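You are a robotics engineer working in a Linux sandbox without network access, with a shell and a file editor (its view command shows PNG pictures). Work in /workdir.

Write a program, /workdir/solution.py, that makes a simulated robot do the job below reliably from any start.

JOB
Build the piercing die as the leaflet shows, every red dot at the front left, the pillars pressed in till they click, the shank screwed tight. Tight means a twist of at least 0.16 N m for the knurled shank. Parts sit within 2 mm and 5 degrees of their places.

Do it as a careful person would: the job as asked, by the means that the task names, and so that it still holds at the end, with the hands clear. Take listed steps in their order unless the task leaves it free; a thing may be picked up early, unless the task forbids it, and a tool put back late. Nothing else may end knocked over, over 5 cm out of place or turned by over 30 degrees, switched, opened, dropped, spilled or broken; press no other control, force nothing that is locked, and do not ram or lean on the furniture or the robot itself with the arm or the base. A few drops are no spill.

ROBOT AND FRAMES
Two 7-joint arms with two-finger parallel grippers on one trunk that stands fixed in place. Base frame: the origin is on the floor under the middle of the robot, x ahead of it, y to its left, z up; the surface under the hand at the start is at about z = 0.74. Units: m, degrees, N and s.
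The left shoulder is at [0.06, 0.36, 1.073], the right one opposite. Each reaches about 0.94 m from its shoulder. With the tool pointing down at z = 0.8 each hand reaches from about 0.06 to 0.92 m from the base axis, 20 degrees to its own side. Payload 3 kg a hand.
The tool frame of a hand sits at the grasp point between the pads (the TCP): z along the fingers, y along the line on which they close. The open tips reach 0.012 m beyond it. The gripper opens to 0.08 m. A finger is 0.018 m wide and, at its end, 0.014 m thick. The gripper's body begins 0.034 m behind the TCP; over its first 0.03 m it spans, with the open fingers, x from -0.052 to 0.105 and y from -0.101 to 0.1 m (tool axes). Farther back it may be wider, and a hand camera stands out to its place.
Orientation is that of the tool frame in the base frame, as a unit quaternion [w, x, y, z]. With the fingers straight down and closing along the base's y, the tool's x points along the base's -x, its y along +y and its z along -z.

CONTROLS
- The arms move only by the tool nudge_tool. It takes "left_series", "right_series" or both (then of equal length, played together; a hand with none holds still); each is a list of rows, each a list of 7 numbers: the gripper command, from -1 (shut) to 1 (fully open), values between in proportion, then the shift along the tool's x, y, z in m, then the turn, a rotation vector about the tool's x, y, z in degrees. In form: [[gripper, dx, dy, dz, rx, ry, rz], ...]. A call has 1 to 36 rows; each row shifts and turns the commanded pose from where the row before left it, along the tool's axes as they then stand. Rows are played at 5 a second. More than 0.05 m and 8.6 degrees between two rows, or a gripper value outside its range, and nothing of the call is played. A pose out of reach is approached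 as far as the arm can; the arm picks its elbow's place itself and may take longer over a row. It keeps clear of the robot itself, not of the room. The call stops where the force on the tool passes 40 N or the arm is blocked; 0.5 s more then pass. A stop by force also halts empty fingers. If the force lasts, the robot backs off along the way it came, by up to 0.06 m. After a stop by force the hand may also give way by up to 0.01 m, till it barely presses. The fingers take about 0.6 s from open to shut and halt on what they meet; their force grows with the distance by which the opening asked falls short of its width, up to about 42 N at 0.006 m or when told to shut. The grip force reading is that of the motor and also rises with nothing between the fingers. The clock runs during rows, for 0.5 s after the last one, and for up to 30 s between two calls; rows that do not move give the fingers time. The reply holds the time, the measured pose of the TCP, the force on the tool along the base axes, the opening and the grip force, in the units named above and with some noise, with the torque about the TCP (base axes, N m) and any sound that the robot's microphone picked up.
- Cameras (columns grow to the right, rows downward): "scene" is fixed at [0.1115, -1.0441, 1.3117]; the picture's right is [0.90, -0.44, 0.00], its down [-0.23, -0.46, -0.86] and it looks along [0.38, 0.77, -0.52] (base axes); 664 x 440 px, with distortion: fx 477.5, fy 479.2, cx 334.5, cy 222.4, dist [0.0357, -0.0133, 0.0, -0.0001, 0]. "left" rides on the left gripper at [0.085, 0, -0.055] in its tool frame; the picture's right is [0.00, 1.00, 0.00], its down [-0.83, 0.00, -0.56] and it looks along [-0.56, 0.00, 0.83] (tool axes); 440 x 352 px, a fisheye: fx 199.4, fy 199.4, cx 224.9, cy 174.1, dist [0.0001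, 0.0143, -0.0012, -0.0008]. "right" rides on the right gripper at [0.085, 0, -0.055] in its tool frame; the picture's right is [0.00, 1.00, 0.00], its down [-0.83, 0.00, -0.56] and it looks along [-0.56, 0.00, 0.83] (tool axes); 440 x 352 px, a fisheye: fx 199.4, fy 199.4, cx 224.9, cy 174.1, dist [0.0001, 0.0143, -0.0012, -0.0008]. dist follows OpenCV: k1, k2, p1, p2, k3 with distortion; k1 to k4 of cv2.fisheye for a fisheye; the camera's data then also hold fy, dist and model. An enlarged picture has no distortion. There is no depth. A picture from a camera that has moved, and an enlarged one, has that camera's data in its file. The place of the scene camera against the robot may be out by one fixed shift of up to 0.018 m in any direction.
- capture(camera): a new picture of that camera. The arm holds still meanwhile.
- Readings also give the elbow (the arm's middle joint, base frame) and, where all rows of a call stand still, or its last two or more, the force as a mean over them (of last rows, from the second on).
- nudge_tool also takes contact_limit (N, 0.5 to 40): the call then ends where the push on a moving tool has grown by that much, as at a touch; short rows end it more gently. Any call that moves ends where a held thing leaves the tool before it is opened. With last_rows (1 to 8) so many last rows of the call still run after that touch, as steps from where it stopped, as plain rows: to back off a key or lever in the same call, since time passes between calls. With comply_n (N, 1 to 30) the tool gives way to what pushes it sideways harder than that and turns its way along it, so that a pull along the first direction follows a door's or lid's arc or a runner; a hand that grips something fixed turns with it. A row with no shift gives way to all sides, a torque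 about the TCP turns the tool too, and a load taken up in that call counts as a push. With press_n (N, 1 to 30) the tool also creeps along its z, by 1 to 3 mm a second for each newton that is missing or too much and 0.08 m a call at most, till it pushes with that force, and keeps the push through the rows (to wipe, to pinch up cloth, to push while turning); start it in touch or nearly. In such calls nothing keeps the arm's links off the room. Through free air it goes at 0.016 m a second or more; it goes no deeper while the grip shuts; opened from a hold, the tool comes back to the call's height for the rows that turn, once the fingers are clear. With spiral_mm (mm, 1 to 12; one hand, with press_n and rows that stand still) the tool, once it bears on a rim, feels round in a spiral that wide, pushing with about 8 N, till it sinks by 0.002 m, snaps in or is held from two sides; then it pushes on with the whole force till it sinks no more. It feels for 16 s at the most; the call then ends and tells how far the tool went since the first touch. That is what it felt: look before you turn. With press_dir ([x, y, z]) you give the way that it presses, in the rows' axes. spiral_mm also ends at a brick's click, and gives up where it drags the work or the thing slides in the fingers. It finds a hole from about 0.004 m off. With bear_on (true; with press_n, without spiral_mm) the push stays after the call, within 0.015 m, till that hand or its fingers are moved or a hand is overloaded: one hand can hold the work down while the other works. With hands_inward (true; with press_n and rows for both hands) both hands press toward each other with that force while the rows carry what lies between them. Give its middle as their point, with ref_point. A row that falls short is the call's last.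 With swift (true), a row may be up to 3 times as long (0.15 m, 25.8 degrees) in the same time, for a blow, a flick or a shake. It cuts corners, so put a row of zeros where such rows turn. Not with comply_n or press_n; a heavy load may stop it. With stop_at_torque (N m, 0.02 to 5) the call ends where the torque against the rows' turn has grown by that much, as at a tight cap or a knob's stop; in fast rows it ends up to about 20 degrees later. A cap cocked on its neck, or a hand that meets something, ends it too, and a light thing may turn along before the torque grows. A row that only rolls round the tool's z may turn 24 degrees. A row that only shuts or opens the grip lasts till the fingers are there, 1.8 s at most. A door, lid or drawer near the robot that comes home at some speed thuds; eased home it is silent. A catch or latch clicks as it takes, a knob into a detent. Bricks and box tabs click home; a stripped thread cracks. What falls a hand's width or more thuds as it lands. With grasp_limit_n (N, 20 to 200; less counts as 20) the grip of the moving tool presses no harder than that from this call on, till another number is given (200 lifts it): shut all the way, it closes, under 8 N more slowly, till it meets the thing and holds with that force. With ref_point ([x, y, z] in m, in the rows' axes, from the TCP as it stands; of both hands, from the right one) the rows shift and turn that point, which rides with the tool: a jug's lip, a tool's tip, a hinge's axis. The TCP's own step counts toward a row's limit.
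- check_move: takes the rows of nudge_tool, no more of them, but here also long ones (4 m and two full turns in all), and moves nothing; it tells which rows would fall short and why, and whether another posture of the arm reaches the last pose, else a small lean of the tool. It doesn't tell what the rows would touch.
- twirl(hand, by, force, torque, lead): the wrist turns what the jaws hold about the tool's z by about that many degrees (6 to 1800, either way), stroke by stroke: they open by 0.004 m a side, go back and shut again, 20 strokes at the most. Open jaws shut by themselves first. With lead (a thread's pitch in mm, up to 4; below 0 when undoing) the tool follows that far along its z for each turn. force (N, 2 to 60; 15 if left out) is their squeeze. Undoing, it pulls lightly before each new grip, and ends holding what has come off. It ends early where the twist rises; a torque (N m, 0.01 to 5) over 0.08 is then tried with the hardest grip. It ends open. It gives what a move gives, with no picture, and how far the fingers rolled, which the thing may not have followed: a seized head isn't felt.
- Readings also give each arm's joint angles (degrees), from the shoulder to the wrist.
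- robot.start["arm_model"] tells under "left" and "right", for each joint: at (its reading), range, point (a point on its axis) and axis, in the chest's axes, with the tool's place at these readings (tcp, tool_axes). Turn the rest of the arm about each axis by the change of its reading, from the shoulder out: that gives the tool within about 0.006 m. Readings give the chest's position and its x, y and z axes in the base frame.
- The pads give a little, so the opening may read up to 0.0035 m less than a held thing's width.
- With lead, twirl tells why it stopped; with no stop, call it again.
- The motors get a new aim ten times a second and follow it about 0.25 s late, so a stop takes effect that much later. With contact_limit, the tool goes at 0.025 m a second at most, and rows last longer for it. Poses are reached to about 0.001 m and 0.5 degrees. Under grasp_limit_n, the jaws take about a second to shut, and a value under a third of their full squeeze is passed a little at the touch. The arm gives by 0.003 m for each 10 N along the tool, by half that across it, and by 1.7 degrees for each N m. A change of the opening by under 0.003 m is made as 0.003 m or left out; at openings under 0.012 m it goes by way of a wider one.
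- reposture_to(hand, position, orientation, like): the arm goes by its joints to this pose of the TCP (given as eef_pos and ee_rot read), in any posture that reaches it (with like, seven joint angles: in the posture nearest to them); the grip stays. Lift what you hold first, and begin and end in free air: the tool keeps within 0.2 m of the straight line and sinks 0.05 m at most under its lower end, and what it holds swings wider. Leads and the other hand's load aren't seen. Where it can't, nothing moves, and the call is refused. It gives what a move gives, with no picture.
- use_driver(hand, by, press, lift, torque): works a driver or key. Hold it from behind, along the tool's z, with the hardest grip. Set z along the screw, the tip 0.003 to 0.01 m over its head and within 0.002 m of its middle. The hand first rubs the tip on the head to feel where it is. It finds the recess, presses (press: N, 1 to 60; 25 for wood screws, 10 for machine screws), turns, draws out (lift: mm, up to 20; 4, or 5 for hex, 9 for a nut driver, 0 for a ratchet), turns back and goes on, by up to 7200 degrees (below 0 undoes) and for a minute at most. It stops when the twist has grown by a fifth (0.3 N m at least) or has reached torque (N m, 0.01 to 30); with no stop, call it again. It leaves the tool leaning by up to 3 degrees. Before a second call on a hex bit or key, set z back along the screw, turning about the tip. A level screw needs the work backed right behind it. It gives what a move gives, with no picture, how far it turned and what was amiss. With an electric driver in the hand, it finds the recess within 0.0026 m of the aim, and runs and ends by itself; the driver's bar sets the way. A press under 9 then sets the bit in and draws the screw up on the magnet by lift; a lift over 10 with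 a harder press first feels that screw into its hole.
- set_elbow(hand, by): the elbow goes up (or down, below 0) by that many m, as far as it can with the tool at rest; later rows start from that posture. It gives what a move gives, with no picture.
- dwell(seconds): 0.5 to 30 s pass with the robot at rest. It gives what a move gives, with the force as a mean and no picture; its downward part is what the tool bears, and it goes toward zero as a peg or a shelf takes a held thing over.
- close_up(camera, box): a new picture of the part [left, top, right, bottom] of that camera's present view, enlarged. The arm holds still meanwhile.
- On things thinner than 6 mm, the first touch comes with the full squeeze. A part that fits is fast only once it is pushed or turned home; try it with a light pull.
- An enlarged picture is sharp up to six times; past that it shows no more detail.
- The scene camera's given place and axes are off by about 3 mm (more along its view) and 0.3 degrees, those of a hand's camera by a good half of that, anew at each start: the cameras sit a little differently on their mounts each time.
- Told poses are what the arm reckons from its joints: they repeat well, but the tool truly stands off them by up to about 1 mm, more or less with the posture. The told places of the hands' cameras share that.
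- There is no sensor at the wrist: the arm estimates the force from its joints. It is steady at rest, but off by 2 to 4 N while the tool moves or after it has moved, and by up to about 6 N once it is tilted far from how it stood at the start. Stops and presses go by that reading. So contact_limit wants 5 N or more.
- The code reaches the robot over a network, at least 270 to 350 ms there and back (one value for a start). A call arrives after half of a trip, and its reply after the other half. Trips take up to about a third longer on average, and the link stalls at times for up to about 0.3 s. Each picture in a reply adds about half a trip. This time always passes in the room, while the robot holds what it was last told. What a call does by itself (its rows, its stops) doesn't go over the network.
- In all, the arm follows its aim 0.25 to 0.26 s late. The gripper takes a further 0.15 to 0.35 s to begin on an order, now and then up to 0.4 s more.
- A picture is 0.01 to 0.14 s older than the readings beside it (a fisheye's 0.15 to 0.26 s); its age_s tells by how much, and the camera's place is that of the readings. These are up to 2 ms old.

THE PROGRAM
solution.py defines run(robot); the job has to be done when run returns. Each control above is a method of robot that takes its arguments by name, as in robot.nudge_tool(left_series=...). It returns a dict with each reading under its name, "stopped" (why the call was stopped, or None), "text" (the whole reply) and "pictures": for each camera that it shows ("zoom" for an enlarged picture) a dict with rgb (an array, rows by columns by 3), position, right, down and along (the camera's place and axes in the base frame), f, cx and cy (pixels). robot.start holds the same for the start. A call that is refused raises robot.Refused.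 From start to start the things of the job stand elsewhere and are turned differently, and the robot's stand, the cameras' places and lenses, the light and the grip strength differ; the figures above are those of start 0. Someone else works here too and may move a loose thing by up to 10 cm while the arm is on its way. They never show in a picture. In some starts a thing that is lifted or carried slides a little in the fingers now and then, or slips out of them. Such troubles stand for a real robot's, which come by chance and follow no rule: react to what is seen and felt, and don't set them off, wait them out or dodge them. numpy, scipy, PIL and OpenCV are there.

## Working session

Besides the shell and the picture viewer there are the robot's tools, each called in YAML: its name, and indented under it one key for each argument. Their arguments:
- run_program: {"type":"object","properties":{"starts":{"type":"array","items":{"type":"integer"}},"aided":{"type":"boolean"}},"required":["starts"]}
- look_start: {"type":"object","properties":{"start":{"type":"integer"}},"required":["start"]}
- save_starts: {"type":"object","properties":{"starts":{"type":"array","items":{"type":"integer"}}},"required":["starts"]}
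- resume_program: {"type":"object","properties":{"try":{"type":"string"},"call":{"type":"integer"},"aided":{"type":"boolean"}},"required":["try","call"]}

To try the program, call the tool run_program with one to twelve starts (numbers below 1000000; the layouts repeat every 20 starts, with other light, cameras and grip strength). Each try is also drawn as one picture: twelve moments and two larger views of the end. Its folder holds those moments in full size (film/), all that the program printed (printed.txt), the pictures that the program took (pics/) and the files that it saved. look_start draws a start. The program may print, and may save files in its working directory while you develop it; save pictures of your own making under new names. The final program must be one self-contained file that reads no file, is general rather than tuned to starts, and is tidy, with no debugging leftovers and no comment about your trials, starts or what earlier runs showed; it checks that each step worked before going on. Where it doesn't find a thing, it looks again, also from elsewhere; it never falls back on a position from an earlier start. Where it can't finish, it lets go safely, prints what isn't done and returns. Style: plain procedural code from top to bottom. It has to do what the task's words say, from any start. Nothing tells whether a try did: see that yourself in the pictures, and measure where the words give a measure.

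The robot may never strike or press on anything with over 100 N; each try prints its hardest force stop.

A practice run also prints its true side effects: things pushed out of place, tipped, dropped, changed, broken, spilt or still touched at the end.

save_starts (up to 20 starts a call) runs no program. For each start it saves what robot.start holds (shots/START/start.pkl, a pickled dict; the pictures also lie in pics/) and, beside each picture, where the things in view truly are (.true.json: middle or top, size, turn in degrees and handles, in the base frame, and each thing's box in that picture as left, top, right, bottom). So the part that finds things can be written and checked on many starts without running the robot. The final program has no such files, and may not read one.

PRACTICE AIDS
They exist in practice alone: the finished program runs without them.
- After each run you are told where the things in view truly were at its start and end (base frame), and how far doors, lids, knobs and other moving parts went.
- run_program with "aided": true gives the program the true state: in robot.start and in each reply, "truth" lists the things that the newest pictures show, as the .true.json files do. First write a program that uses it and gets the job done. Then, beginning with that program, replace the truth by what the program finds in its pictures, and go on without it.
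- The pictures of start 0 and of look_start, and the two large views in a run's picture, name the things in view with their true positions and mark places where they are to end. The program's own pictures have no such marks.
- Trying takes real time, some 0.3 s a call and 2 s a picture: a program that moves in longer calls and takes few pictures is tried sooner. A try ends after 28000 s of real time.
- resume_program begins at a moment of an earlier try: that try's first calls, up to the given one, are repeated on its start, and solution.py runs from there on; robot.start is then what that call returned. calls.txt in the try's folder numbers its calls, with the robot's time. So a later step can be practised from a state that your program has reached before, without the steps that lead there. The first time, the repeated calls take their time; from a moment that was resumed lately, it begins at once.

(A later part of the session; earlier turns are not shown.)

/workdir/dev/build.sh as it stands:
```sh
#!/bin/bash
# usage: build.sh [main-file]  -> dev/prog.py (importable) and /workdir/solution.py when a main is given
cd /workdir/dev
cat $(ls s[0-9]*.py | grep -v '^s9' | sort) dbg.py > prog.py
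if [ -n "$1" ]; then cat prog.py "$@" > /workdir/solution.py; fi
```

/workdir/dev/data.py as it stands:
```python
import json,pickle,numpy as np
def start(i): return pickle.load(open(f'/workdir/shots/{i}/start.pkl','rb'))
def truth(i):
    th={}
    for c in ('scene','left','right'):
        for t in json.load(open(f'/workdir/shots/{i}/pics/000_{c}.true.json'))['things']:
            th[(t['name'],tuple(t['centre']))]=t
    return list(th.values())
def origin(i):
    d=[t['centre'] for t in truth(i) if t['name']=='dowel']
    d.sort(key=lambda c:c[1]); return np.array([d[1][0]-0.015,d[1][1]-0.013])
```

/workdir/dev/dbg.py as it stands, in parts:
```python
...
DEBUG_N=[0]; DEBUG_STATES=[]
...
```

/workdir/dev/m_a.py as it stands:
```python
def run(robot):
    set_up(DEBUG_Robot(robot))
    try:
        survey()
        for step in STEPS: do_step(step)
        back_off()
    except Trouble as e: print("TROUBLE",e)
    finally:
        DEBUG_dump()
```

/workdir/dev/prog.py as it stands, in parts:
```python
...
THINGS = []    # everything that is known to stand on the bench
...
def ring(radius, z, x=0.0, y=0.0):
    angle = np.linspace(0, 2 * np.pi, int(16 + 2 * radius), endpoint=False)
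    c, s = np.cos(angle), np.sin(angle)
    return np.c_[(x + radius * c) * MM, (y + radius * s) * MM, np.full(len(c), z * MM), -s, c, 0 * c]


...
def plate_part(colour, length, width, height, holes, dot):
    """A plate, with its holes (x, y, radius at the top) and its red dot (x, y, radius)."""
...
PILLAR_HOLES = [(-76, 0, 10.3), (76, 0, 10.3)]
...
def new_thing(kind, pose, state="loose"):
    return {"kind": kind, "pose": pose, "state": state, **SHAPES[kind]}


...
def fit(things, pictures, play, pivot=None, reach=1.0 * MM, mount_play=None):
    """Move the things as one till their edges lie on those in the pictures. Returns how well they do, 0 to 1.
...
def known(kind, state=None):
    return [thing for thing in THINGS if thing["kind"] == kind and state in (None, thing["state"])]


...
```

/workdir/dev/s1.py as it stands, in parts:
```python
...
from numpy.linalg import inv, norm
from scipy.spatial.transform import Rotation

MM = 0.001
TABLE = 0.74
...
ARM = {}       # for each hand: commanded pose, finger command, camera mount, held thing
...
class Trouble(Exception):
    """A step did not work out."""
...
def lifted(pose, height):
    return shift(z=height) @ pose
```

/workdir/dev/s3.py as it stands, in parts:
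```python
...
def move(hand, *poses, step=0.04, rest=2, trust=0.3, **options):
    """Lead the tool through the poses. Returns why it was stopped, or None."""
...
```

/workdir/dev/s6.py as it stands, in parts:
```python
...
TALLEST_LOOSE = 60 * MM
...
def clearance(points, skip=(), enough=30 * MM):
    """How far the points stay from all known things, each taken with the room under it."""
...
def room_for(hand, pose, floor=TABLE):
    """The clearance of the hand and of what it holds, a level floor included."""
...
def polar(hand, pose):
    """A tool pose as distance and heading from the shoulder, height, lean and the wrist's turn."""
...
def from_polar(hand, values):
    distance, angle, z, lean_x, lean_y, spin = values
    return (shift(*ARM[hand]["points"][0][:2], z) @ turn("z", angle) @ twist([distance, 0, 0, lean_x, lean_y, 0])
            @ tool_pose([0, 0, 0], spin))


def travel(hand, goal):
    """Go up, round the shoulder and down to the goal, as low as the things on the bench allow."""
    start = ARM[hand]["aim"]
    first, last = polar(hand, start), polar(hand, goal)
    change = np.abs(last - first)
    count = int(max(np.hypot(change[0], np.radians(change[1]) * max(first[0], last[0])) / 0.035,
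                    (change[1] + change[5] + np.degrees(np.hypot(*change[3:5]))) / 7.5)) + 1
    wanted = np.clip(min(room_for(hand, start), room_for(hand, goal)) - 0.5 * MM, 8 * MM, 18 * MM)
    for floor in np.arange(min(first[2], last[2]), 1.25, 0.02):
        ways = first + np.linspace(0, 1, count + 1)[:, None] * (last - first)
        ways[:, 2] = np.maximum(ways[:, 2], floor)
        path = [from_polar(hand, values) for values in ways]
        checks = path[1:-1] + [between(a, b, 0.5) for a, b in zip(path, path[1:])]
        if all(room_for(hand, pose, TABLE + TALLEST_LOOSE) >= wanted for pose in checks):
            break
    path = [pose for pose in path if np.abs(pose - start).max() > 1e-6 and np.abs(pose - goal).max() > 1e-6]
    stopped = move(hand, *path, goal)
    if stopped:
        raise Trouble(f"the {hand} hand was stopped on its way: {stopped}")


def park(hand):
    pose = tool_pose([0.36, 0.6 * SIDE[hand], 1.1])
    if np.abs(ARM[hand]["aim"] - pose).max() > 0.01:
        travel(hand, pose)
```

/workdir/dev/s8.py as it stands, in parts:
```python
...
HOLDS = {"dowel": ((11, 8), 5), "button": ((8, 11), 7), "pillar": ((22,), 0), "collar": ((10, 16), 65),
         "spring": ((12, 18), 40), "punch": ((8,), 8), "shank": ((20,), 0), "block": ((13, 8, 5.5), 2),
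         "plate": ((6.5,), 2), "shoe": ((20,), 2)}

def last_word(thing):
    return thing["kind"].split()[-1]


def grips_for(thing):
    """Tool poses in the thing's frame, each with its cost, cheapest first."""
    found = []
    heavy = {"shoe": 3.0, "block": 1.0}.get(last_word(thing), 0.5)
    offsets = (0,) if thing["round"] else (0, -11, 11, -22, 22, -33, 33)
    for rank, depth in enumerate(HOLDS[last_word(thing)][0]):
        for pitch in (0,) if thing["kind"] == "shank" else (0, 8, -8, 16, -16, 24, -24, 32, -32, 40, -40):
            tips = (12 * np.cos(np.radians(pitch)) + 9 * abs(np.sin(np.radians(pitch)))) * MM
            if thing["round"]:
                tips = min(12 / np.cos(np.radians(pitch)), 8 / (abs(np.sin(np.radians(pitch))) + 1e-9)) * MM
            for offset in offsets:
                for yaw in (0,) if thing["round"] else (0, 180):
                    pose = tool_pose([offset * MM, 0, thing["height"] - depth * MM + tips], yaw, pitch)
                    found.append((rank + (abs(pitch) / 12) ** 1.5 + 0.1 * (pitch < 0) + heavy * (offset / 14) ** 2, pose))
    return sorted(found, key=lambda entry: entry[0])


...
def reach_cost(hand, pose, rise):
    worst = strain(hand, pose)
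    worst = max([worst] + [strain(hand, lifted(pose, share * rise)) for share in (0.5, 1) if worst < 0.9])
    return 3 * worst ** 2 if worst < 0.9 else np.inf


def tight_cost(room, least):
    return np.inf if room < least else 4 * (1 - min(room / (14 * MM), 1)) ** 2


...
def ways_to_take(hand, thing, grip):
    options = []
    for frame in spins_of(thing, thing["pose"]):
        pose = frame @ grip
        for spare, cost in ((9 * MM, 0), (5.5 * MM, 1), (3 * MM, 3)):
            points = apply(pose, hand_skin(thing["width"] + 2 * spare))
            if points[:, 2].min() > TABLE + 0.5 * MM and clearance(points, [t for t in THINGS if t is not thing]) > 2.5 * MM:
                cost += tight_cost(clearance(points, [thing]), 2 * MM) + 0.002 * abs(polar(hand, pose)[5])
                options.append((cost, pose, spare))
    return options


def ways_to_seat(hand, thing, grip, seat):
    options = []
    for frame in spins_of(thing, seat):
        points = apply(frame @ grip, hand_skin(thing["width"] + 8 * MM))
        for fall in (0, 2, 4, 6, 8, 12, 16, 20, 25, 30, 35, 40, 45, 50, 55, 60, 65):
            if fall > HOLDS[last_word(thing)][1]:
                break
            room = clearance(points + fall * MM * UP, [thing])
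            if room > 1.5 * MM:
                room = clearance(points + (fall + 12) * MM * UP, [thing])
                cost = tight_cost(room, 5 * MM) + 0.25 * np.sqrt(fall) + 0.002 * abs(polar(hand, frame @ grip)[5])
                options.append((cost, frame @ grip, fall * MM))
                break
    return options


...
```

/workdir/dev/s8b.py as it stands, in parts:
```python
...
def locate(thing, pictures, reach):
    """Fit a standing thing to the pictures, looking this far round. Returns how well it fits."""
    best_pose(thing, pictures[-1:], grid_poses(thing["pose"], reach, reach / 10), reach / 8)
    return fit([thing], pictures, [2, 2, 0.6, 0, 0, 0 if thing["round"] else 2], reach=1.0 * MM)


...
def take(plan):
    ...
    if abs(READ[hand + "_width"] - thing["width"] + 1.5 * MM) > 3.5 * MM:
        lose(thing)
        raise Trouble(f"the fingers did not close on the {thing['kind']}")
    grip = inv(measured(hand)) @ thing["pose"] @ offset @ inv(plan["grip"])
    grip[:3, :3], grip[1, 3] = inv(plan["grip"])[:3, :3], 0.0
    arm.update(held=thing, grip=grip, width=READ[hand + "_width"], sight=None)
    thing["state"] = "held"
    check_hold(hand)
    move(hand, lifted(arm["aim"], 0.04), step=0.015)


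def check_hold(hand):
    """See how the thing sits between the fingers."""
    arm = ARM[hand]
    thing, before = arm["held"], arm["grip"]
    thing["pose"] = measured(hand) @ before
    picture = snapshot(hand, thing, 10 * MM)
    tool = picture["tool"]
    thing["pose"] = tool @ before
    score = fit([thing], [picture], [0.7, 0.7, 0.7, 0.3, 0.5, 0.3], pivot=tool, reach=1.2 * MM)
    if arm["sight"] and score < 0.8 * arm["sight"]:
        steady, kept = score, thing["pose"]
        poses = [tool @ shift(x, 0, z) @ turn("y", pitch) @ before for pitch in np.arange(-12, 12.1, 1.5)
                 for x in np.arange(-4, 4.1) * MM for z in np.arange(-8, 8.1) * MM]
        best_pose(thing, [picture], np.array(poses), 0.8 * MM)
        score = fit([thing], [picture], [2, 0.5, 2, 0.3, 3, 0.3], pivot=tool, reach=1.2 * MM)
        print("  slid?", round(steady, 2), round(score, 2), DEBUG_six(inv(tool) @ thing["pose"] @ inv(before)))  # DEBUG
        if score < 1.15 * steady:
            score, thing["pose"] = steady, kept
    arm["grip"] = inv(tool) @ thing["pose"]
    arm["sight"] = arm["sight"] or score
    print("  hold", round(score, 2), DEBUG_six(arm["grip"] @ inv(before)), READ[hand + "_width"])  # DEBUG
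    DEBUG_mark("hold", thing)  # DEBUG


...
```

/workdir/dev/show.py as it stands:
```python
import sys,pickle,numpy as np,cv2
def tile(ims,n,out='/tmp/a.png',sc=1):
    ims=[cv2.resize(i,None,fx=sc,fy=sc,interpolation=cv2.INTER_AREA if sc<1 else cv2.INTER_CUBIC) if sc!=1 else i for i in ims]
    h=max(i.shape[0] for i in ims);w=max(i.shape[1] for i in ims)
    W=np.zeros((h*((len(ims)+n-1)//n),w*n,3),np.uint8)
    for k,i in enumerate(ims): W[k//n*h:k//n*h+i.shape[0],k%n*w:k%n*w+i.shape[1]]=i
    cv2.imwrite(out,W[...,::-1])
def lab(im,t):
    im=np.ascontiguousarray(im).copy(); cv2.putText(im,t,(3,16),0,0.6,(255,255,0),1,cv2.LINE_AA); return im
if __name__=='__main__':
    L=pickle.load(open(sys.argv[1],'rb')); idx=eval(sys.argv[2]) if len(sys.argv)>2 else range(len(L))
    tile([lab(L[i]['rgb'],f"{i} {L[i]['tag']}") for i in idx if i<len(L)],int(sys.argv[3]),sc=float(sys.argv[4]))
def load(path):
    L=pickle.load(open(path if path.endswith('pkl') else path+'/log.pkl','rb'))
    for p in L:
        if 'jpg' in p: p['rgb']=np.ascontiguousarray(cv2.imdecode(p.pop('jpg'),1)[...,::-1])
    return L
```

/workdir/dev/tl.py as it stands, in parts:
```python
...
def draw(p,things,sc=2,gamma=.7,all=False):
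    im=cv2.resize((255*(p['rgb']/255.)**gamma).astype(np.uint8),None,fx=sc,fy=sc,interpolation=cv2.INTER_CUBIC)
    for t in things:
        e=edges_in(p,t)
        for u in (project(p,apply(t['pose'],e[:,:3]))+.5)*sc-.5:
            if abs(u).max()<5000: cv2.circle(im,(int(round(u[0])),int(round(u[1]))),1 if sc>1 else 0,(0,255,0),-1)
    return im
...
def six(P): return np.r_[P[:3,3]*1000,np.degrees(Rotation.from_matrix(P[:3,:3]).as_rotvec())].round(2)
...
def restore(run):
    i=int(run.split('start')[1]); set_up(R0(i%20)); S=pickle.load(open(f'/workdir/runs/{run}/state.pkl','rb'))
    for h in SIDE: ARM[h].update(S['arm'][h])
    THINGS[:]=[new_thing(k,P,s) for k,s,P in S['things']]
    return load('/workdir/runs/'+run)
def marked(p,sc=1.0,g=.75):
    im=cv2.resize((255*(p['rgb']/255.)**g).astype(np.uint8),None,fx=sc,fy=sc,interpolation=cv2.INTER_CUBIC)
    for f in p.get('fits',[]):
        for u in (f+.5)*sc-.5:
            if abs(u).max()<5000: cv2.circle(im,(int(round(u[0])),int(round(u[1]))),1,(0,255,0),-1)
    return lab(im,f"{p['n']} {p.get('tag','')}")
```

View /tmp/a.png

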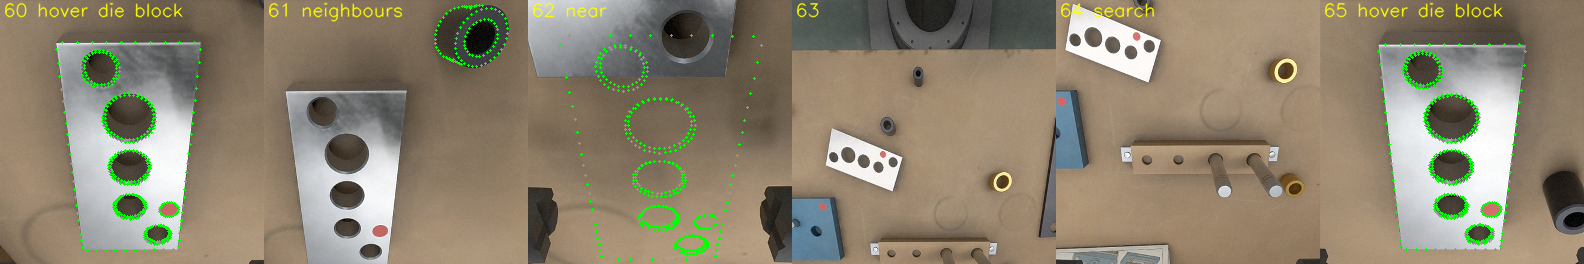

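```bash
cd /workdir/dev; python3 - <<'E'
def sub(f,a,b,c=1):
    s=open(f).read(); assert a in s,(f,a); open(f,'w').write(s.replace(a,b,c))
s=open('s8.py').read()
a=s.index('HOLDS = '); b=s.index('def last_word')
s=s[:a]+'''HOLDS = {"dowel": ((16, 10), 8), "button": ((18, 10), 12), "pillar": ((30,), 0), "collar": ((20, 12), 65),
         "spring": ((22, 14), 40), "punch": ((18, 10), 16), "shank": ((28,), 0), "block": ((14, 8, 4), 2),
         "plate": ((9, 7), 2), "shoe": ((22, 14), 2)}


'''+s[b:]
s=s.replace('found.append((rank + ','found.append((3 * rank + ').replace('worst < 0.9','worst < 0.97')
s=s.replace('tight_cost(clearance(points, [thing]), 2 * MM)','tight_cost(clearance(points, [thing]), 1.5 * MM)')
s=s.replace('0.25 * np.sqrt(fall)','0.2 * np.sqrt(fall)')
s=s.replace('''    for rank, depth in enumerate(HOLDS[last_word(thing)][0]):''','''    for rank, depth in enumerate(depth for depth in HOLDS[last_word(thing)][0] if depth * MM < thing["height"]):''')
open('s8.py','w').write(s)
s=open('s6.py').read()
a=s.index('def travel'); b=s.index('def park')
s=s[:a]+'''def travel(hand, goal):
    """Go round the shoulder to the goal, over the things on the bench; with a load slowly and low."""
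    start, loaded = ARM[hand]["aim"], bool(ARM[hand]["held"])
    first, last = polar(hand, start), polar(hand, goal)
    change = np.abs(last - first)
    count = int(max(np.hypot(change[0], np.radians(change[1]) * max(first[0], last[0])) / 0.018,
                    (change[1] + change[5] + np.degrees(np.hypot(*change[3:5]))) / 6)) + 1
    ways = first + np.linspace(0, 1, count + 1)[:, None] * (last - first)
    ways[:, 2] = min(first[2], last[2]) if loaded else ways[:, 2]
    wanted = np.clip(min(room_for(hand, start), room_for(hand, goal)) - 0.5 * MM, 8 * MM, 14 * MM)
    for values in ways[1:-1]:
        while values[2] < 1.25 and room_for(hand, from_polar(hand, values), TABLE + TALLEST_LOOSE * (not loaded)) < wanted:
            values[2] += 0.008
    ways[[0, -1], 2] = first[2], last[2]
    ways[:, 2] = maximum_filter1d(ways[:, 2], 5)
    path = [from_polar(hand, values) for values in ways[::1 if loaded else 2]] + [from_polar(hand, ways[-1]), goal]
    path = [pose for before, pose in zip([start] + path, path) if np.abs(pose - before).max() > 1e-6] or [goal]
    stopped = move(hand, *path, step=0.02 if loaded else 0.045)
    if stopped:
        raise Trouble(f"the {hand} hand was stopped on its way: {stopped}")


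'''+s[b:]
open('s6.py','w').write(s)
sub('s1.py','from scipy.spatial','from scipy.ndimage import maximum_filter1d\nfrom scipy.spatial')
sub('s8b.py','''    return fit([thing], pictures, [2, 2, 0.6, 0, 0, 0 if thing["round"] else 2], reach=1.0 * MM)''','''    fit([thing], pictures, [2, 2, 0.6, 0, 0, 0 if thing["round"] else 2], reach=1.0 * MM)
    return fit([thing], pictures[-1:], [0.1, 0.1, 0, 0, 0, 0])''')
sub('s8b.py','''for z in np.arange(-8, 8.1) * MM]''','''for z in np.arange(-4, 20.1) * MM]''')
sub('s8b.py','''np.arange(-12, 12.1, 1.5)''','''np.arange(-21, 21.1, 1.5)''')
sub('s8b.py','''    move(hand, lifted(arm["aim"], 0.04), step=0.015)


def check_hold''','''    while room_for(hand, arm["aim"] if arm["aim"][2, 3] < 1.1 else lifted(arm["aim"], 1)) < 0: pass


def check_hold''')
sub('s8b.py','''    while room_for(hand, arm["aim"] if arm["aim"][2, 3] < 1.1 else lifted(arm["aim"], 1)) < 0: pass
''','''    rise = next((rise for rise in np.arange(0.016, 0.06, 0.004) if room_for(hand, lifted(arm["aim"], rise)) > 12 * MM), 0.06)
    move(hand, lifted(arm["aim"], rise), step=0.01)
''')
open('dbg.py','a').write('''
import builtins
def print(*a,**k):
    if DEBUG_N[0]:
        with open('out.txt','a') as f: builtins.print(*a,file=f)
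        if str(a[0]).startswith(('Try','TROUBLE','Not','Done','The ')): builtins.print(str(a[0])[:90],*a[1:])
    else: builtins.print(*a,**k)
''')
E
./build.sh m_a.py; python3 tp.py "[3]" 0 | cut -c1-150
```

```text
3 dowel [ 0.66 -0.08] right cost 2.8 grip [ 0.  0. 24.] pitch -0 yaws 30 15 spare 9.000000000000002 fall 2.0
3 dowel [ 0.66 -0.04] right cost 2.9 grip [ 0.  0. 24.] pitch -0 yaws -60 -0 spare 9.000000000000002 fall 2.0
3 die block [ 0.54 -0.02] right cost 0.2 grip [ 0.  0. 14.] pitch -0 yaws 69 90 spare 9.000000000000002 fall 0.0
3 small button [ 0.41 -0.03] right cost 0.7 grip [ 0.  0. 20.] pitch -0 yaws 37 15 spare 9.000000000000002 fall 12.0
3 medium button [ 0.44 -0.23] right cost 1.2 grip [ 0.  0. 20.] pitch -0 yaws 22 90 spare 9.000000000000002 fall 12.0
3 large button [ 0.47 -0.08] right cost 0.9 grip [ 0.  0. 20.] pitch -0 yaws 30 90 spare 9.000000000000002 fall 12.0
3 pillar [0.66 0.07] right cost 0.0 grip [  0.   0. 112.] pitch -0 yaws 45 15 spare 9.000000000000002 fall 0.0
3 pillar [0.66 0.02] right cost 0.0 grip [  0.   0. 112.] pitch -0 yaws 30 -0 spare 9.000000000000002 fall 0.0
3 collar [0.55 0.1 ] right cost 1.9 grip [ 0.  0. 22.] pitch -0 yaws 42 15 spare 9.000000000000002 fall 60.0
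3 collar [0.71 0.14] right cost 4.9 grip [ 0.   0.  22.5] pitch -16 yaws 41 -0 spare 9.000000000000002 fall 60.0
3 stripper plate [0.55 0.21] right cost 2.3 grip [22.  0. 13.] pitch -0 yaws 4 90 spare 9.000000000000002 fall 0.0
3 spring [ 0.5 -0.4] right cost 1.2 grip [ 0.  0. 22.] pitch -0 yaws -2 15 spare 9.000000000000002 fall 20.0
3 spring [ 0.47 -0.46] right cost 1.3 grip [ 0.  0. 22.] pitch -0 yaws -31 -0 spare 9.000000000000002 fall 20.0
3 punch plate [ 0.68 -0.82] right cost 0.9 grip [ 0.   0.  14.1] pitch -8 yaws -24 90 spare 9.000000000000002 fall 0.0
3 small punch [ 0.46 -0.37] right cost 1.2 grip [ 0.  0. 50.] pitch -0 yaws 2 -0 spare 9.000000000000002 fall 12.0
3 medium punch [ 0.55 -0.64] right cost 0.9 grip [ 0.  0. 50.] pitch -0 yaws -37 90 spare 9.000000000000002 fall 12.0
3 large punch [ 0.75 -0.39] right cost 0.9 grip [ 0.  0. 50.] pitch -0 yaws 26 90 spare 9.000000000000002 fall 12.0
3 upper shoe [ 0.8  -0.63] right cost 2.7 grip [ 0.  0. 15.] pitch -0 yaws -109 90 spare 9.000000000000002 fall 0.0
3 shank [ 0.66 -0.65] right cost 0.1 grip [ 0.  0. 36.] pitch -0 yaws -30 -0 spare 9.000000000000002 fall 0.0
3 time 52
```

```bash
cd /workdir/dev; sed -i 's/for fall in (0, 2, 4, 6, 8, 12, 16, 20, 25, 30, 35, 40, 45, 50, 55, 60, 65):/for fall in (*range(0, 20, 2), *range(20, 70, 4)):/' s8.py; ./build.sh m_a.py
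```

```text
(no output)
```

run_program:
  starts: [3,5,6,8]

```text
start 3: the program ran to its end; ended at 1056 s after 517 calls; force stops 0; side effects: none; picture: runs/021_start3/film.png
truly, at the start (base frame, m): dowel middle [0.665, -0.037, 0.775], turned -90.0 degrees; stop collar middle [0.546, 0.102, 0.755], turned 42.0 degrees; pillar spring middle [0.468, -0.465, 0.756], turned -61.0 degrees; dowel middle [0.665, -0.083, 0.775], turned -90.0 degrees; stop collar middle [0.712, 0.141, 0.755], turned -79.0 degrees; pillar spring middle [0.504, -0.399, 0.756], turned 58.0 degrees; small die button middle [0.411, -0.03, 0.753], turned -68.0 degrees; small punch middle [0.456, -0.374, 0.768], turned -13.0 degrees; medium die button middle [0.444, -0.233, 0.753], turned 52.0 degrees; medium punch middle [0.545, -0.645, 0.768], turned 128.0 degrees; large die button middle [0.469, -0.076, 0.753], turned 165.0 degrees; large punch middle [0.75, -0.391, 0.768], turned 26.0 degrees; die block middle [0.542, -0.023, 0.748], turned -111.0 degrees; stripper plate middle [0.547, 0.212, 0.744], turned -176.0 degrees; punch plate middle [0.681, -0.816, 0.745], turned 156.0 degrees; upper die shoe middle [0.798, -0.631, 0.756], turned 71.0 degrees
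truly, at the end (base frame, m): dowel middle [0.636, -0.336, 0.766], turned -30.0 degrees; stop collar middle [0.625, -0.214, 0.779], turned 12.0 degrees; pillar spring middle [0.468, -0.465, 0.756], turned -61.0 degrees; dowel middle [0.61, -0.246, 0.766], turned -105.0 degrees; stop collar middle [0.625, -0.366, 0.779], turned -108.0 degrees; pillar spring middle [0.531, -0.434, 0.755], turned 0.0 degrees; small die button middle [0.625, -0.266, 0.777], turned -98.0 degrees; small punch middle [0.456, -0.374, 0.768], turned -13.0 degrees; medium die button middle [0.625, -0.29, 0.777], turned 128.0 degrees; medium punch middle [0.545, -0.645, 0.768], turned 128.0 degrees; large die button middle [0.625, -0.316, 0.777], turned -134.0 degrees; large punch middle [0.75, -0.391, 0.768], turned 26.0 degrees; die block middle [0.625, -0.29, 0.772], turned -90.0 degrees; stripper plate middle [0.625, -0.29, 0.798], turned -90.0 degrees; punch plate middle [0.681, -0.816, 0.745], turned 156.0 degrees; upper die shoe middle [0.798, -0.631, 0.756], turned 71.0 degrees
Trying again, as the stripper plate slipped out of the right hand.
Trying again, as the stripper plate is not where it was.
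Trying again, as the spring slipped out of the right hand.
Trying again, as the spring is not where it was.
Trying again, as the spring is not where it was.
Trying again, as the spring is not where it was.
Trying again, as the spring is not where it was.
Trying again, as the spring is not where it was.
Trying again, as the spring is not where it was.
Trying again, as the spring is not where it was.
TROUBLE the spring could not be brought to its place

start 5: the program ran to its end; ended at 1656 s after 766 calls; force stops 0; side effects: none; picture: runs/021_start5/film.png
truly, at the start (base frame, m): dowel middle [0.715, 0.013, 0.775], turned -90.0 degrees; stop collar middle [0.538, 0.076, 0.755], turned 103.0 degrees; pillar spring middle [0.683, -0.744, 0.756], turned -40.0 degrees; dowel middle [0.715, -0.033, 0.775], turned -90.0 degrees; stop collar middle [0.621, -0.086, 0.755], turned -176.0 degrees; pillar spring middle [0.531, -0.736, 0.756], turned 15.0 degrees; small die button middle [0.762, -0.377, 0.753], turned 158.0 degrees; small punch middle [0.79, -0.587, 0.768], turned -7.0 degrees; medium die button middle [0.476, -0.282, 0.753], turned 78.0 degrees; medium punch middle [0.579, -0.644, 0.768], turned -135.0 degrees; large die button middle [0.763, -0.26, 0.753], turned -18.0 degrees; large punch middle [0.487, -0.657, 0.768], turned 156.0 degrees; die block middle [0.504, 0.205, 0.748], turned -63.0 degrees; stripper plate middle [0.512, -0.096, 0.744], turned -80.0 degrees; punch plate middle [0.526, -0.48, 0.745], turned 96.0 degrees; upper die shoe middle [0.626, -0.515, 0.756], turned -97.0 degrees
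truly, at the end (base frame, m): dowel middle [0.686, -0.286, 0.766], turned -30.0 degrees; stop collar middle [0.675, -0.164, 0.779], turned 73.0 degrees; pillar spring middle [0.675, -0.164, 0.818], turned 4.0 degrees; dowel middle [0.66, -0.196, 0.766], turned -104.0 degrees; stop collar middle [0.675, -0.316, 0.779], turned 101.0 degrees; pillar spring middle [0.674, -0.317, 0.818], turned 75.0 degrees; small die button middle [0.675, -0.216, 0.777], turned 173.0 degrees; small punch middle [0.675, -0.216, 0.825], turned 53.0 degrees; medium die button middle [0.675, -0.24, 0.777], turned 153.0 degrees; large die button middle [0.675, -0.265, 0.777], turned 56.0 degrees; die block middle [0.675, -0.24, 0.772], turned -90.0 degrees; stripper plate middle [0.675, -0.24, 0.798], turned -90.0 degrees; punch plate middle [0.675, -0.24, 0.839], turned -90.0 degrees; upper die shoe middle [0.675, -0.24, 0.86], turned -90.0 degrees; guide pillar middle [0.675, -0.316, 0.811], turned -121.0 degrees; guide pillar middle [0.675, -0.164, 0.811], turned -118.0 degrees
Trying again, as the pillar slipped out of the right hand.
Trying again, as the upper shoe slipped out of the right hand.

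start 6: the simulator could not run this start; take another

start 8: the simulator could not run this start; take another
```

```bash
cd /workdir; ls runs | tail -5; sed -n "/^('stripper/,\$p" runs/021_start5/out.txt | grep -v "neighbour\|hover\|near" | awk '/^   in /{n++; if (n%3!=0) next} {print}' | cut -c1-420 | tail -120
```

```text
020_start5
021_start3
021_start5
021_start6
021_start8
  hold 0.41 [-0.36 -0.1  -0.6  -0.    0.32  0.  ] 0.0291
  hold 0.42 [ 0.05  0.02 -0.11  0.03  0.17  0.  ] 0.0291
  die 0.6 [ 0.02  0.35  0.25  0.    0.   -0.09]
  hold 0.44 [-0.03  0.03 -0.02  0.01  0.09  0.  ] 0.0291
  die 0.58 [-0.1   0.3   0.31  0.    0.   -0.1 ]
   in 75.5 [0. 0. 0.] [ 0.6 -0.1 75.7]
   in 71.9 [-0.8  0.  -0.7] [ 0.6 -0.2 72.2]
   in 68.3 [-0.2  0.3 -0.2] [ 0.2 -0.  68.1]
   in 55.1 [0.8 1.5 0.8] [ 0.6 -0.3 55.1]
   in 37.1 [-0.8  0.8  0.6] [ 0.7 -0.2 37.3]
   end 20.0 [ 1.1  1.2 -1.9] [ 1.2  0.1 20.2]
  went True
  after 0.36 [-0.85  1.88 -3.72]
('spring', 76, 0, 62, 136) right cost 1.3 grip [ 0.  0. 22.] pitch -0 yaws -60 0 spare 9.000000000000002 fall 20.0 t=1020 pic 161
  hold 0.45 [ 0.1  -0.08 -0.27  0.06 -0.   -0.  ] 0.0286
  hold 0.4 [ 0.46  0.2  -0.22  0.09  0.16  0.  ] 0.0286
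  die 0.63 [-0.01 -0.52  0.59  0.    0.    0.04]
  hold 0.44 [ 0.11  0.01 -0.05  0.08 -0.03  0.  ] 0.0286
  die 0.58 [ 0.12 -0.55  0.55  0.    0.    0.05]
   in 75.5 [0. 0. 0.] [-0.2 -0.3 74.9]
   in 71.9 [-1.3 -0.5  0.2] [-0.2 -0.3 71.9]
   in 68.3 [-0.3 -0.1  0.6] [ 0.2 -0.2 67.8]
   in 55.1 [-0.9  1.1  2.1] [ 0.4 -0.3 55. ]
   in 37.1 [-1.3 -0.7  0.1] [ 0.4  0.  36.4]
   end 20.0 [ 1.3 -0.1  1.6] [ 0.7  0.3 20.6]
  went True
  after 0.44 [ 0.42  1.54 -4.86]
('punch plate', 0, 0, 94, 136) right cost 0.3 grip [ 0.  0. 13.] pitch -0 yaws -84 90 spare 9.000000000000002 fall 0.0 t=1092 pic 171
  hold 0.62 [-0.02 -0.09 -0.12 -0.13 -0.25 -0.13] 0.0499
  hold 0.66 [ 0.03  0.02 -0.01  0.15 -0.01 -0.03] 0.0499
  die 0.49 [0.22 0.09 0.12 0.   0.   0.  ]
  hold 0.66 [-0.01  0.01 -0.    0.06  0.01  0.01] 0.0499
  die 0.52 [0.11 0.22 0.29 0.   0.   0.  ]
   in 43.5 [0. 0. 0.] [-0.   0.3 43.8]
   in 39.9 [-1.7  0.8 -0.7] [ 0.1  0.6 40. ]
   in 36.3 [ 1.   2.2 -2. ] [ 0.4 -0.1 35.9]
   in 23.1 [ 0.9  0.7 -0.4] [ 0.4  0.3 22.8]
   in 5.1 [ 3.5 -0.5  1.5] [ 0.8 -0.2  5.6]
   in -2.1 [-0.8  0.1  7. ] [ 0.2 -0.1  0.1]
   in -4.5 [-1.6 -0.3 11.8] [0.2 0.  0.1]
   end -6.9 [-0.3  0.5 16.8] [-0.  1.  0.]
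  went True
  after 0.7 [-0.06 -0.11  0.21]
('small punch', -24, 0, 58, 104) right cost 1.2 grip [ 0.  0. 50.] pitch -0 yaws -15 45 spare 9.000000000000002 fall 10.0 t=1171 pic 181
  hold 0.3 [-0.11  0.18  0.11 -0.21  0.05 -0.  ] 0.0149
  hold 0.35 [ 0.   -0.06  0.03 -0.59 -0.04 -0.01] 0.0149
  die 0.53 [-0.01 -0.05  0.36  0.    0.   -0.  ]
  hold 0.5 [ 0.14 -0.14 -0.07 -0.7  -0.09 -0.  ] 0.0149
  die 0.52 [-0.01 -0.08  0.36  0.    0.   -0.01]
   in 47.5 [0. 0. 0.] [ 0.2  0.5 47.1]
   in 43.9 [ 0.  -1.  -1.3] [ 0.3 -0.  44.4]
   in 40.3 [-0.5 -1.1 -1.6] [ 0.3  0.1 40.7]
   in 27.1 [-0.8 -0.4 -1.5] [ 0.4 -0.6 27.8]
   end 10.0 [-1.8 -1.9 -0.5] [ 0.2 -0.2 10.8]
  went True
  after 0.61 [ 0.51 -0.01 -0.74]
('medium punch', 0, 0, 58, 104) right cost 0.9 grip [ 0.  0. 50.] pitch -0 yaws -30 90 spare 9.000000000000002 fall 10.0 t=1235 pic 191
  hold 0.52 [-0.16 -0.11 -0.09 -0.37  0.2  -0.  ] 0.0173
  hold 0.62 [ 0.31 -0.01 -0.12 -0.08 -0.12  0.  ] 0.017
  die 0.57 [ 0.19  0.13 -0.01  0.    0.   -0.23]
  hold 0.62 [ 0.17  0.   -0.1  -0.02 -0.01 -0.  ] 0.017
  die 0.56 [ 0.32  0.12  0.11  0.    0.   -0.25]
   in 47.5 [0. 0. 0.] [ 0.  -0.2 47.9]
   in 43.9 [ 1.9 -0.2  0.3] [-0.3 -0.6 44. ]
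   in 40.3 [ 0.  -0.2 -0.3] [ 0.1 -0.1 40.3]
   in 27.1 [-1.3 -0.5  1.8] [-0.   0.1 27.1]
   end 10.0 [-0.7 -0.1 -0.2] [-0.1 -0.6 10.1]
  went True
  after 0.58 [0.56 0.68 0.77]
('large punch', 25, 0, 58, 104) right cost 0.9 grip [ 0.  0. 50.] pitch -0 yaws -30 90 spare 9.000000000000002 fall 10.0 t=1299 pic 201
  hold 0.51 [-0.38 -0.11  0.38 -0.34  0.02 -0.  ] 0.0188
  hold 0.6 [ 0.21 -0.01 -0.13 -0.11 -0.12  0.  ] 0.0188
  die 0.61 [ 0.16  0.67  0.32  0.    0.   -0.08]
  hold 0.6 [ 0.19 -0.01 -0.12  0.   -0.02  0.  ] 0.0188
  die 0.55 [ 0.17  0.57  0.38  0.    0.   -0.07]
   in 47.5 [0. 0. 0.] [-0.4 -0.  47.6]
   in 43.9 [-0.5  0.3  0.5] [-0.1 -0.1 44.1]
   in 40.3 [ 0.4  0.1 -0.6] [-0.4 -0.2 40.4]
   in 27.1 [-0.2  0.1  0.1] [-0.5 -0.3 27. ]
   end 10.0 [ 2.   1.  -0.4] [-0.4 -0.3 10.4]
  went True
  after 0.56 [0.34 0.58 0.08]
('upper shoe', 0, 0, 104, 136) right cost 2.1 grip [ 0.  0. 15.] pitch -0 yaws 83 90 spare 5.5 fall 0.0 t=1365 pic 210
  hold 0.47 [-0.19 -0.11  0.42 -0.01  0.05 -0.2 ] 0.054
      1386.0 right {} err [ -34.1 -237.9  -86.8] [0.1 0.1 6. ] F [-1.7, -0.7, -0.6] T [0.31, -0.05, -0.02] w 0.0 stopped in row 6 (right hand): the held thing left the tool; {}
Trying again, as the upper shoe slipped out of the right hand.
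   at 1386.0 pic 213 [array([ 640.3 , -478.82,  819.21,   -0.05,   -0.15,  -95.8 ])]
  search [] [('upper shoe', array([ 638.21, -486.73,  740.  ,   -0.  ,   -0.  ,  -94.79]))]
('upper shoe', 0, 0, 104, 136) right cost 6.9 grip [ 0.   0.  24.1] pitch 8 yaws -95 -90 spare 5.5 fall 0.0 t=1397 pic 215
  hold 0.5 [ 0.06 -0.12 -0.07 -0.03 -0.12 -0.11] 0.0539
  hold 0.53 [-0.02  0.02  0.11 -0.03  0.06 -0.04] 0.0539
  die 0.76 [-0.32  0.3  -0.03  0.    0.   -0.01]
  hold 0.53 [-0.01 -0.    0.05 -0.01  0.04 -0.  ] 0.0539
  die 0.74 [-0.4   0.25 -0.04  0.    0.   -0.01]
   in 33.5 [0. 0. 0.] [ 0.3 -0.2 33.8]
   in 29.9 [-0.1  1.6 -1.3] [ 0.1  0.2 30.4]
   in 26.3 [-0.6  0.8 -0.8] [-0.1  0.  26.8]
   in 13.1 [-0.7  0.5 -0.5] [-0.2  0.3 12.7]
   in -4.9 [-2.   1.2  8.9] [ 0.1  0.2 -2.5]
   in -4.9 [-0.2 -1.2  9.6] [ 0.5  0.3 -2.5]
   in -7.3 [-3.  -1.2 13.8] [ 0.3  0.7 -2.5]
   end -9.7 [-0.2  0.2 16.3] [ 0.1  1.  -2.5]
  went True
  after 0.53 [ 0.25 -0.45 -2.27]
('shank', 0, 0, 125, 137) right cost 0.1 grip [ 0.  0. 36.] pitch -0 yaws -15 15 spare 9.000000000000002 fall 0.0 t=1474 pic 224
  hold 0.69 [-0.14 -0.15  0.1  -0.08 -0.02 -0.  ] 0.0297
  hold 0.67 [-0.12  0.05 -0.02 -0.06 -0.14 -0.  ] 0.0297
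  die 0.34 [-0.18  0.91 -0.93  0.    0.   -0.06]
  hold 0.67 [-0.13  0.01  0.06 -0.01 -0.06 -0.  ] 0.0297
  die 0.35 [-0.03  0.63 -0.06  0.    0.   -0.07]
   in 12.3 [-1.   1.5  2. ] [ 0.2  0.  12.7]
   in 8.7 [0.4 0.2 2. ] [ 0.3 -0.5  9.2]
   in 6.3 [0.7 0.  3.3] [ 0.6 -0.2  6.9]
   in 2.7 [-0.2 -0.7  8.3] [0.5 0.1 6.8]
   in -0.9 [-1.5  0.9 15.8] [ 1.1 -0.1  6.8]
   end -2.1 [-1.8  0.7 17.9] [ 1.2 -0.1  6.8]
  went False
  twirl time: 1595.5 | left_eef_pos: [0.3588, 0.5993, 1.1009] | left_force: [0.0, 0.1, -0.4] | left_mean force: [-0.06, -0.01, -0.34] | left_torque: [0.04, 0.08, 0.06] | left_width: 0.08 | left_grip_force: 0.1 | right_eef_pos: [0.675, -0.2405, 0.9043] | right_force: [-3.7, 0.0, -0.5] | right_mean force: [-3.47, 0.16, -1.56] | right_torque: [0.05, -0.33, -0.01] | right_width: 0.0455 | right_grip_force: 0.1 | fingers r
  twirl time: 1644.2 | left_eef_pos: [0.3589, 0.5993, 1.1009] | left_force: [2.2, 0.3, -0.6] | left_mean force: [2.36, 0.34, -0.49] | left_torque: [0.02, 0.4, 0.06] | left_width: 0.08 | left_grip_force: 0.0 | right_eef_pos: [0.6752, -0.2406, 0.9043] | right_force: [0.1, 0.0, 0.8] | right_mean force: [0.12, 0.04, 0.74] | right_torque: [0.09, 0.0, 0.16] | right_width: 0.0458 | right_grip_force: 0.1 | fingers rolled: 38
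  after 0.55 [ 0.39 -0.29  0.53]
```

View /workdir/runs/021_start5/film.png

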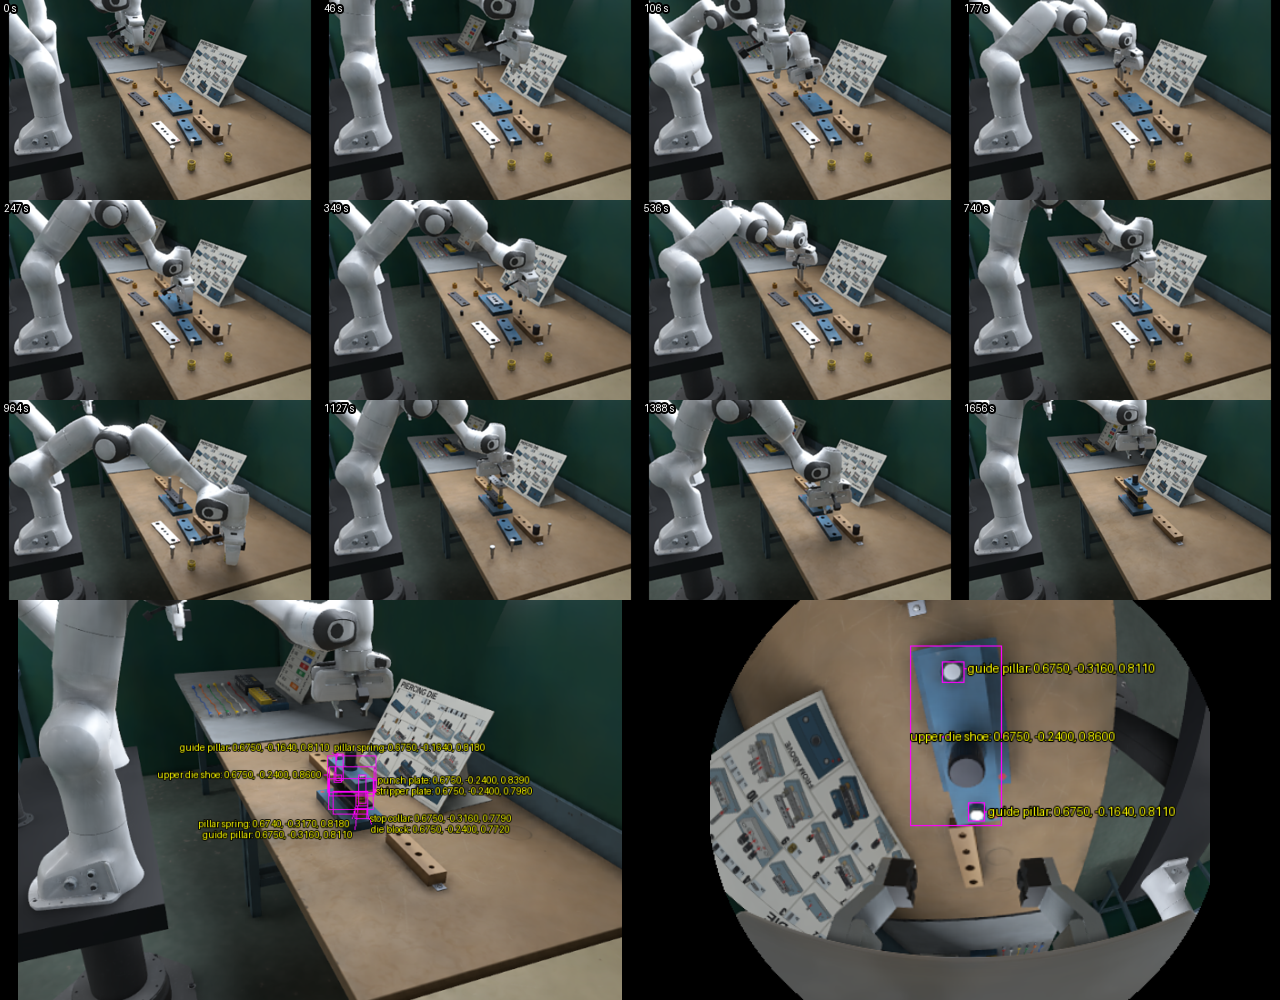

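```bash
cd /workdir; grep twirl runs/021_start5/out.txt | sed 's/.*right_grip_force/../' | cut -c1-700; ls -la runs/021_start6 runs/021_start8 | head -20; grep -h -A3 "Trying.*slipped" runs/021_start[35]/out.txt | cut -c1-200; grep -h "slid?" runs/021_start[35]/out.txt
cd dev; cat > /tmp/l.py <<'E'
import sys; sys.path.insert(0,'/workdir/dev')
from tl import *
L=restore('021_start5')
ks=[p['n'] for p in L if p.get('tag','').startswith('hover upper')]
ims=[]
for k in ks:
    ps=[L[k]]+[p for p in L[k+1:k+3] if p.get('tag')=='near']
    THINGS[:]=[new_thing(a,P,s) for a,s,P in ps[-1]['things']]
    u=known('upper shoe')[0]; P=u['pose'].copy(); P[2,3]=TABLE
    for name,e in (('face',plate_part("blue", 192, 54, 25, PILLAR_HOLES, (-88, -20, 4.8))['edges']),('boss',np.vstack([ring(19,33),ring(6,33)]))):
        u['pose']=P.copy(); u['edges']=e; u['solids']=np.array([[0,0,0,20,96,27]])*MM
        for r in (3,1): s=fit([u],ps,[2,2,4,0,0,1],reach=r*MM)
        print(name,round(s,2),six(inv(P)@u['pose']))
        ims.append(draw(ps[-1],[u],sc=1.3))
tile(ims[:2]+[marked(L[-1],1.3)],3)
E
python3 /tmp/l.py
```

```text
..: 0.1 | fingers rolled: 1030.0 | strokes: 7
..: 0.1 | fingers rolled: 388.0 | strokes: 5 | stopped: the twist at the wrist rose to the torque asked for
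runs/021_start6:
total 408
drwxr-xr-x  4 agent agent   4096 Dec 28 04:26 .
drwxr-xr-x 46 agent agent   4096 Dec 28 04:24 ..
drwxr-xr-x  2 agent agent  20480 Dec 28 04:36 .link
-rw-r--r--  1 agent agent  13178 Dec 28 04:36 out.txt
drwxr-xr-x  2 agent agent  12288 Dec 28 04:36 pics
-rw-r--r--  1 agent agent      0 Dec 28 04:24 printed.txt
-rw-r--r--  1 agent agent  73728 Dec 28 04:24 solution.py
-rw-r--r--  1 agent agent 283400 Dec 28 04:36 states.pkl

runs/021_start8:
total 384
drwxr-xr-x  4 agent agent   4096 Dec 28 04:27 .
drwxr-xr-x 46 agent agent   4096 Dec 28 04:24 ..
drwxr-xr-x  2 agent agent  20480 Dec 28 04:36 .link
-rw-r--r--  1 agent agent  11451 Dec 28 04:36 out.txt
drwxr-xr-x  2 agent agent  12288 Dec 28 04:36 pics
-rw-r--r--  1 agent agent     49 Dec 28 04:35 printed.txt
-rw-r--r--  1 agent agent  73728 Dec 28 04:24 solution.py
Trying again, as the stripper plate slipped out of the right hand.
   at 749.3 pic 140 [array([ 594.65,  136.17,  788.69,    0.48,    0.22, -161.88])]
  search [] [('stripper plate', array([ 586.3 ,  153.19,  740.  ,   -0.  ,   -0.  , -165.32]))]
('stripper plate', 0, 0, 54, 136) right cost 2.3 grip [22.  0. 13.] pitch -0 yaws 15 90 spare 9.000000000000002 fall 0.0 t=768 pic 142
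--
Trying again, as the spring slipped out of the right hand.
   at 927.6 pic 159 [array([ 537.93, -365.68,  810.6 ,   -0.33,    0.05,    2.75])]
  search [] [('spring', array([ 530.71, -426.27,  740.  ,    0.  ,    0.  ,    0.01]))]
('spring', -76, 0, 62, 136) right cost 1.2 grip [ 0.  0. 22.] pitch -0 yaws -15 15 spare 9.000000000000002 fall 20.0 t=935 pic 161
--
Trying again, as the pillar slipped out of the right hand.
   at 490.1 pic 102 [array([715.02,  66.5 , 782.25,   0.08,  -0.05,  45.04])]
  search [] [('pillar', array([716.2 ,  67.21, 746.  ,   0.  ,   0.  ,  -0.01]))]
('pillar', -76, 0, 6, 24) right cost 0.8 grip [  0.    0.  112.1] pitch -8 yaws 45 15 spare 9.000000000000002 fall 0.0 t=508 pic 104
--
Trying again, as the upper shoe slipped out of the right hand.
   at 1386.0 pic 213 [array([ 640.3 , -478.82,  819.21,   -0.05,   -0.15,  -95.8 ])]
  search [] [('upper shoe', array([ 638.21, -486.73,  740.  ,   -0.  ,   -0.  ,  -94.79]))]
('upper shoe', 0, 0, 104, 136) right cost 6.9 grip [ 0.   0.  24.1] pitch 8 yaws -95 -90 spare 5.5 fall 0.0 t=1397 pic 215
  slid? 0.13 0.68 [-0.03 -0.01  4.48 -0.13 -0.75 -0.23]
face 0.61 [-0.09  0.09 -2.11  0.    0.   -0.01]
boss 0.52 [-2.42  0.01 -1.5   0.    0.    0.  ]
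face 0.66 [-0.   -0.05 -2.2   0.    0.    0.  ]
boss 0.42 [ 0.33 -0.06 -1.    0.    0.    0.  ]
```

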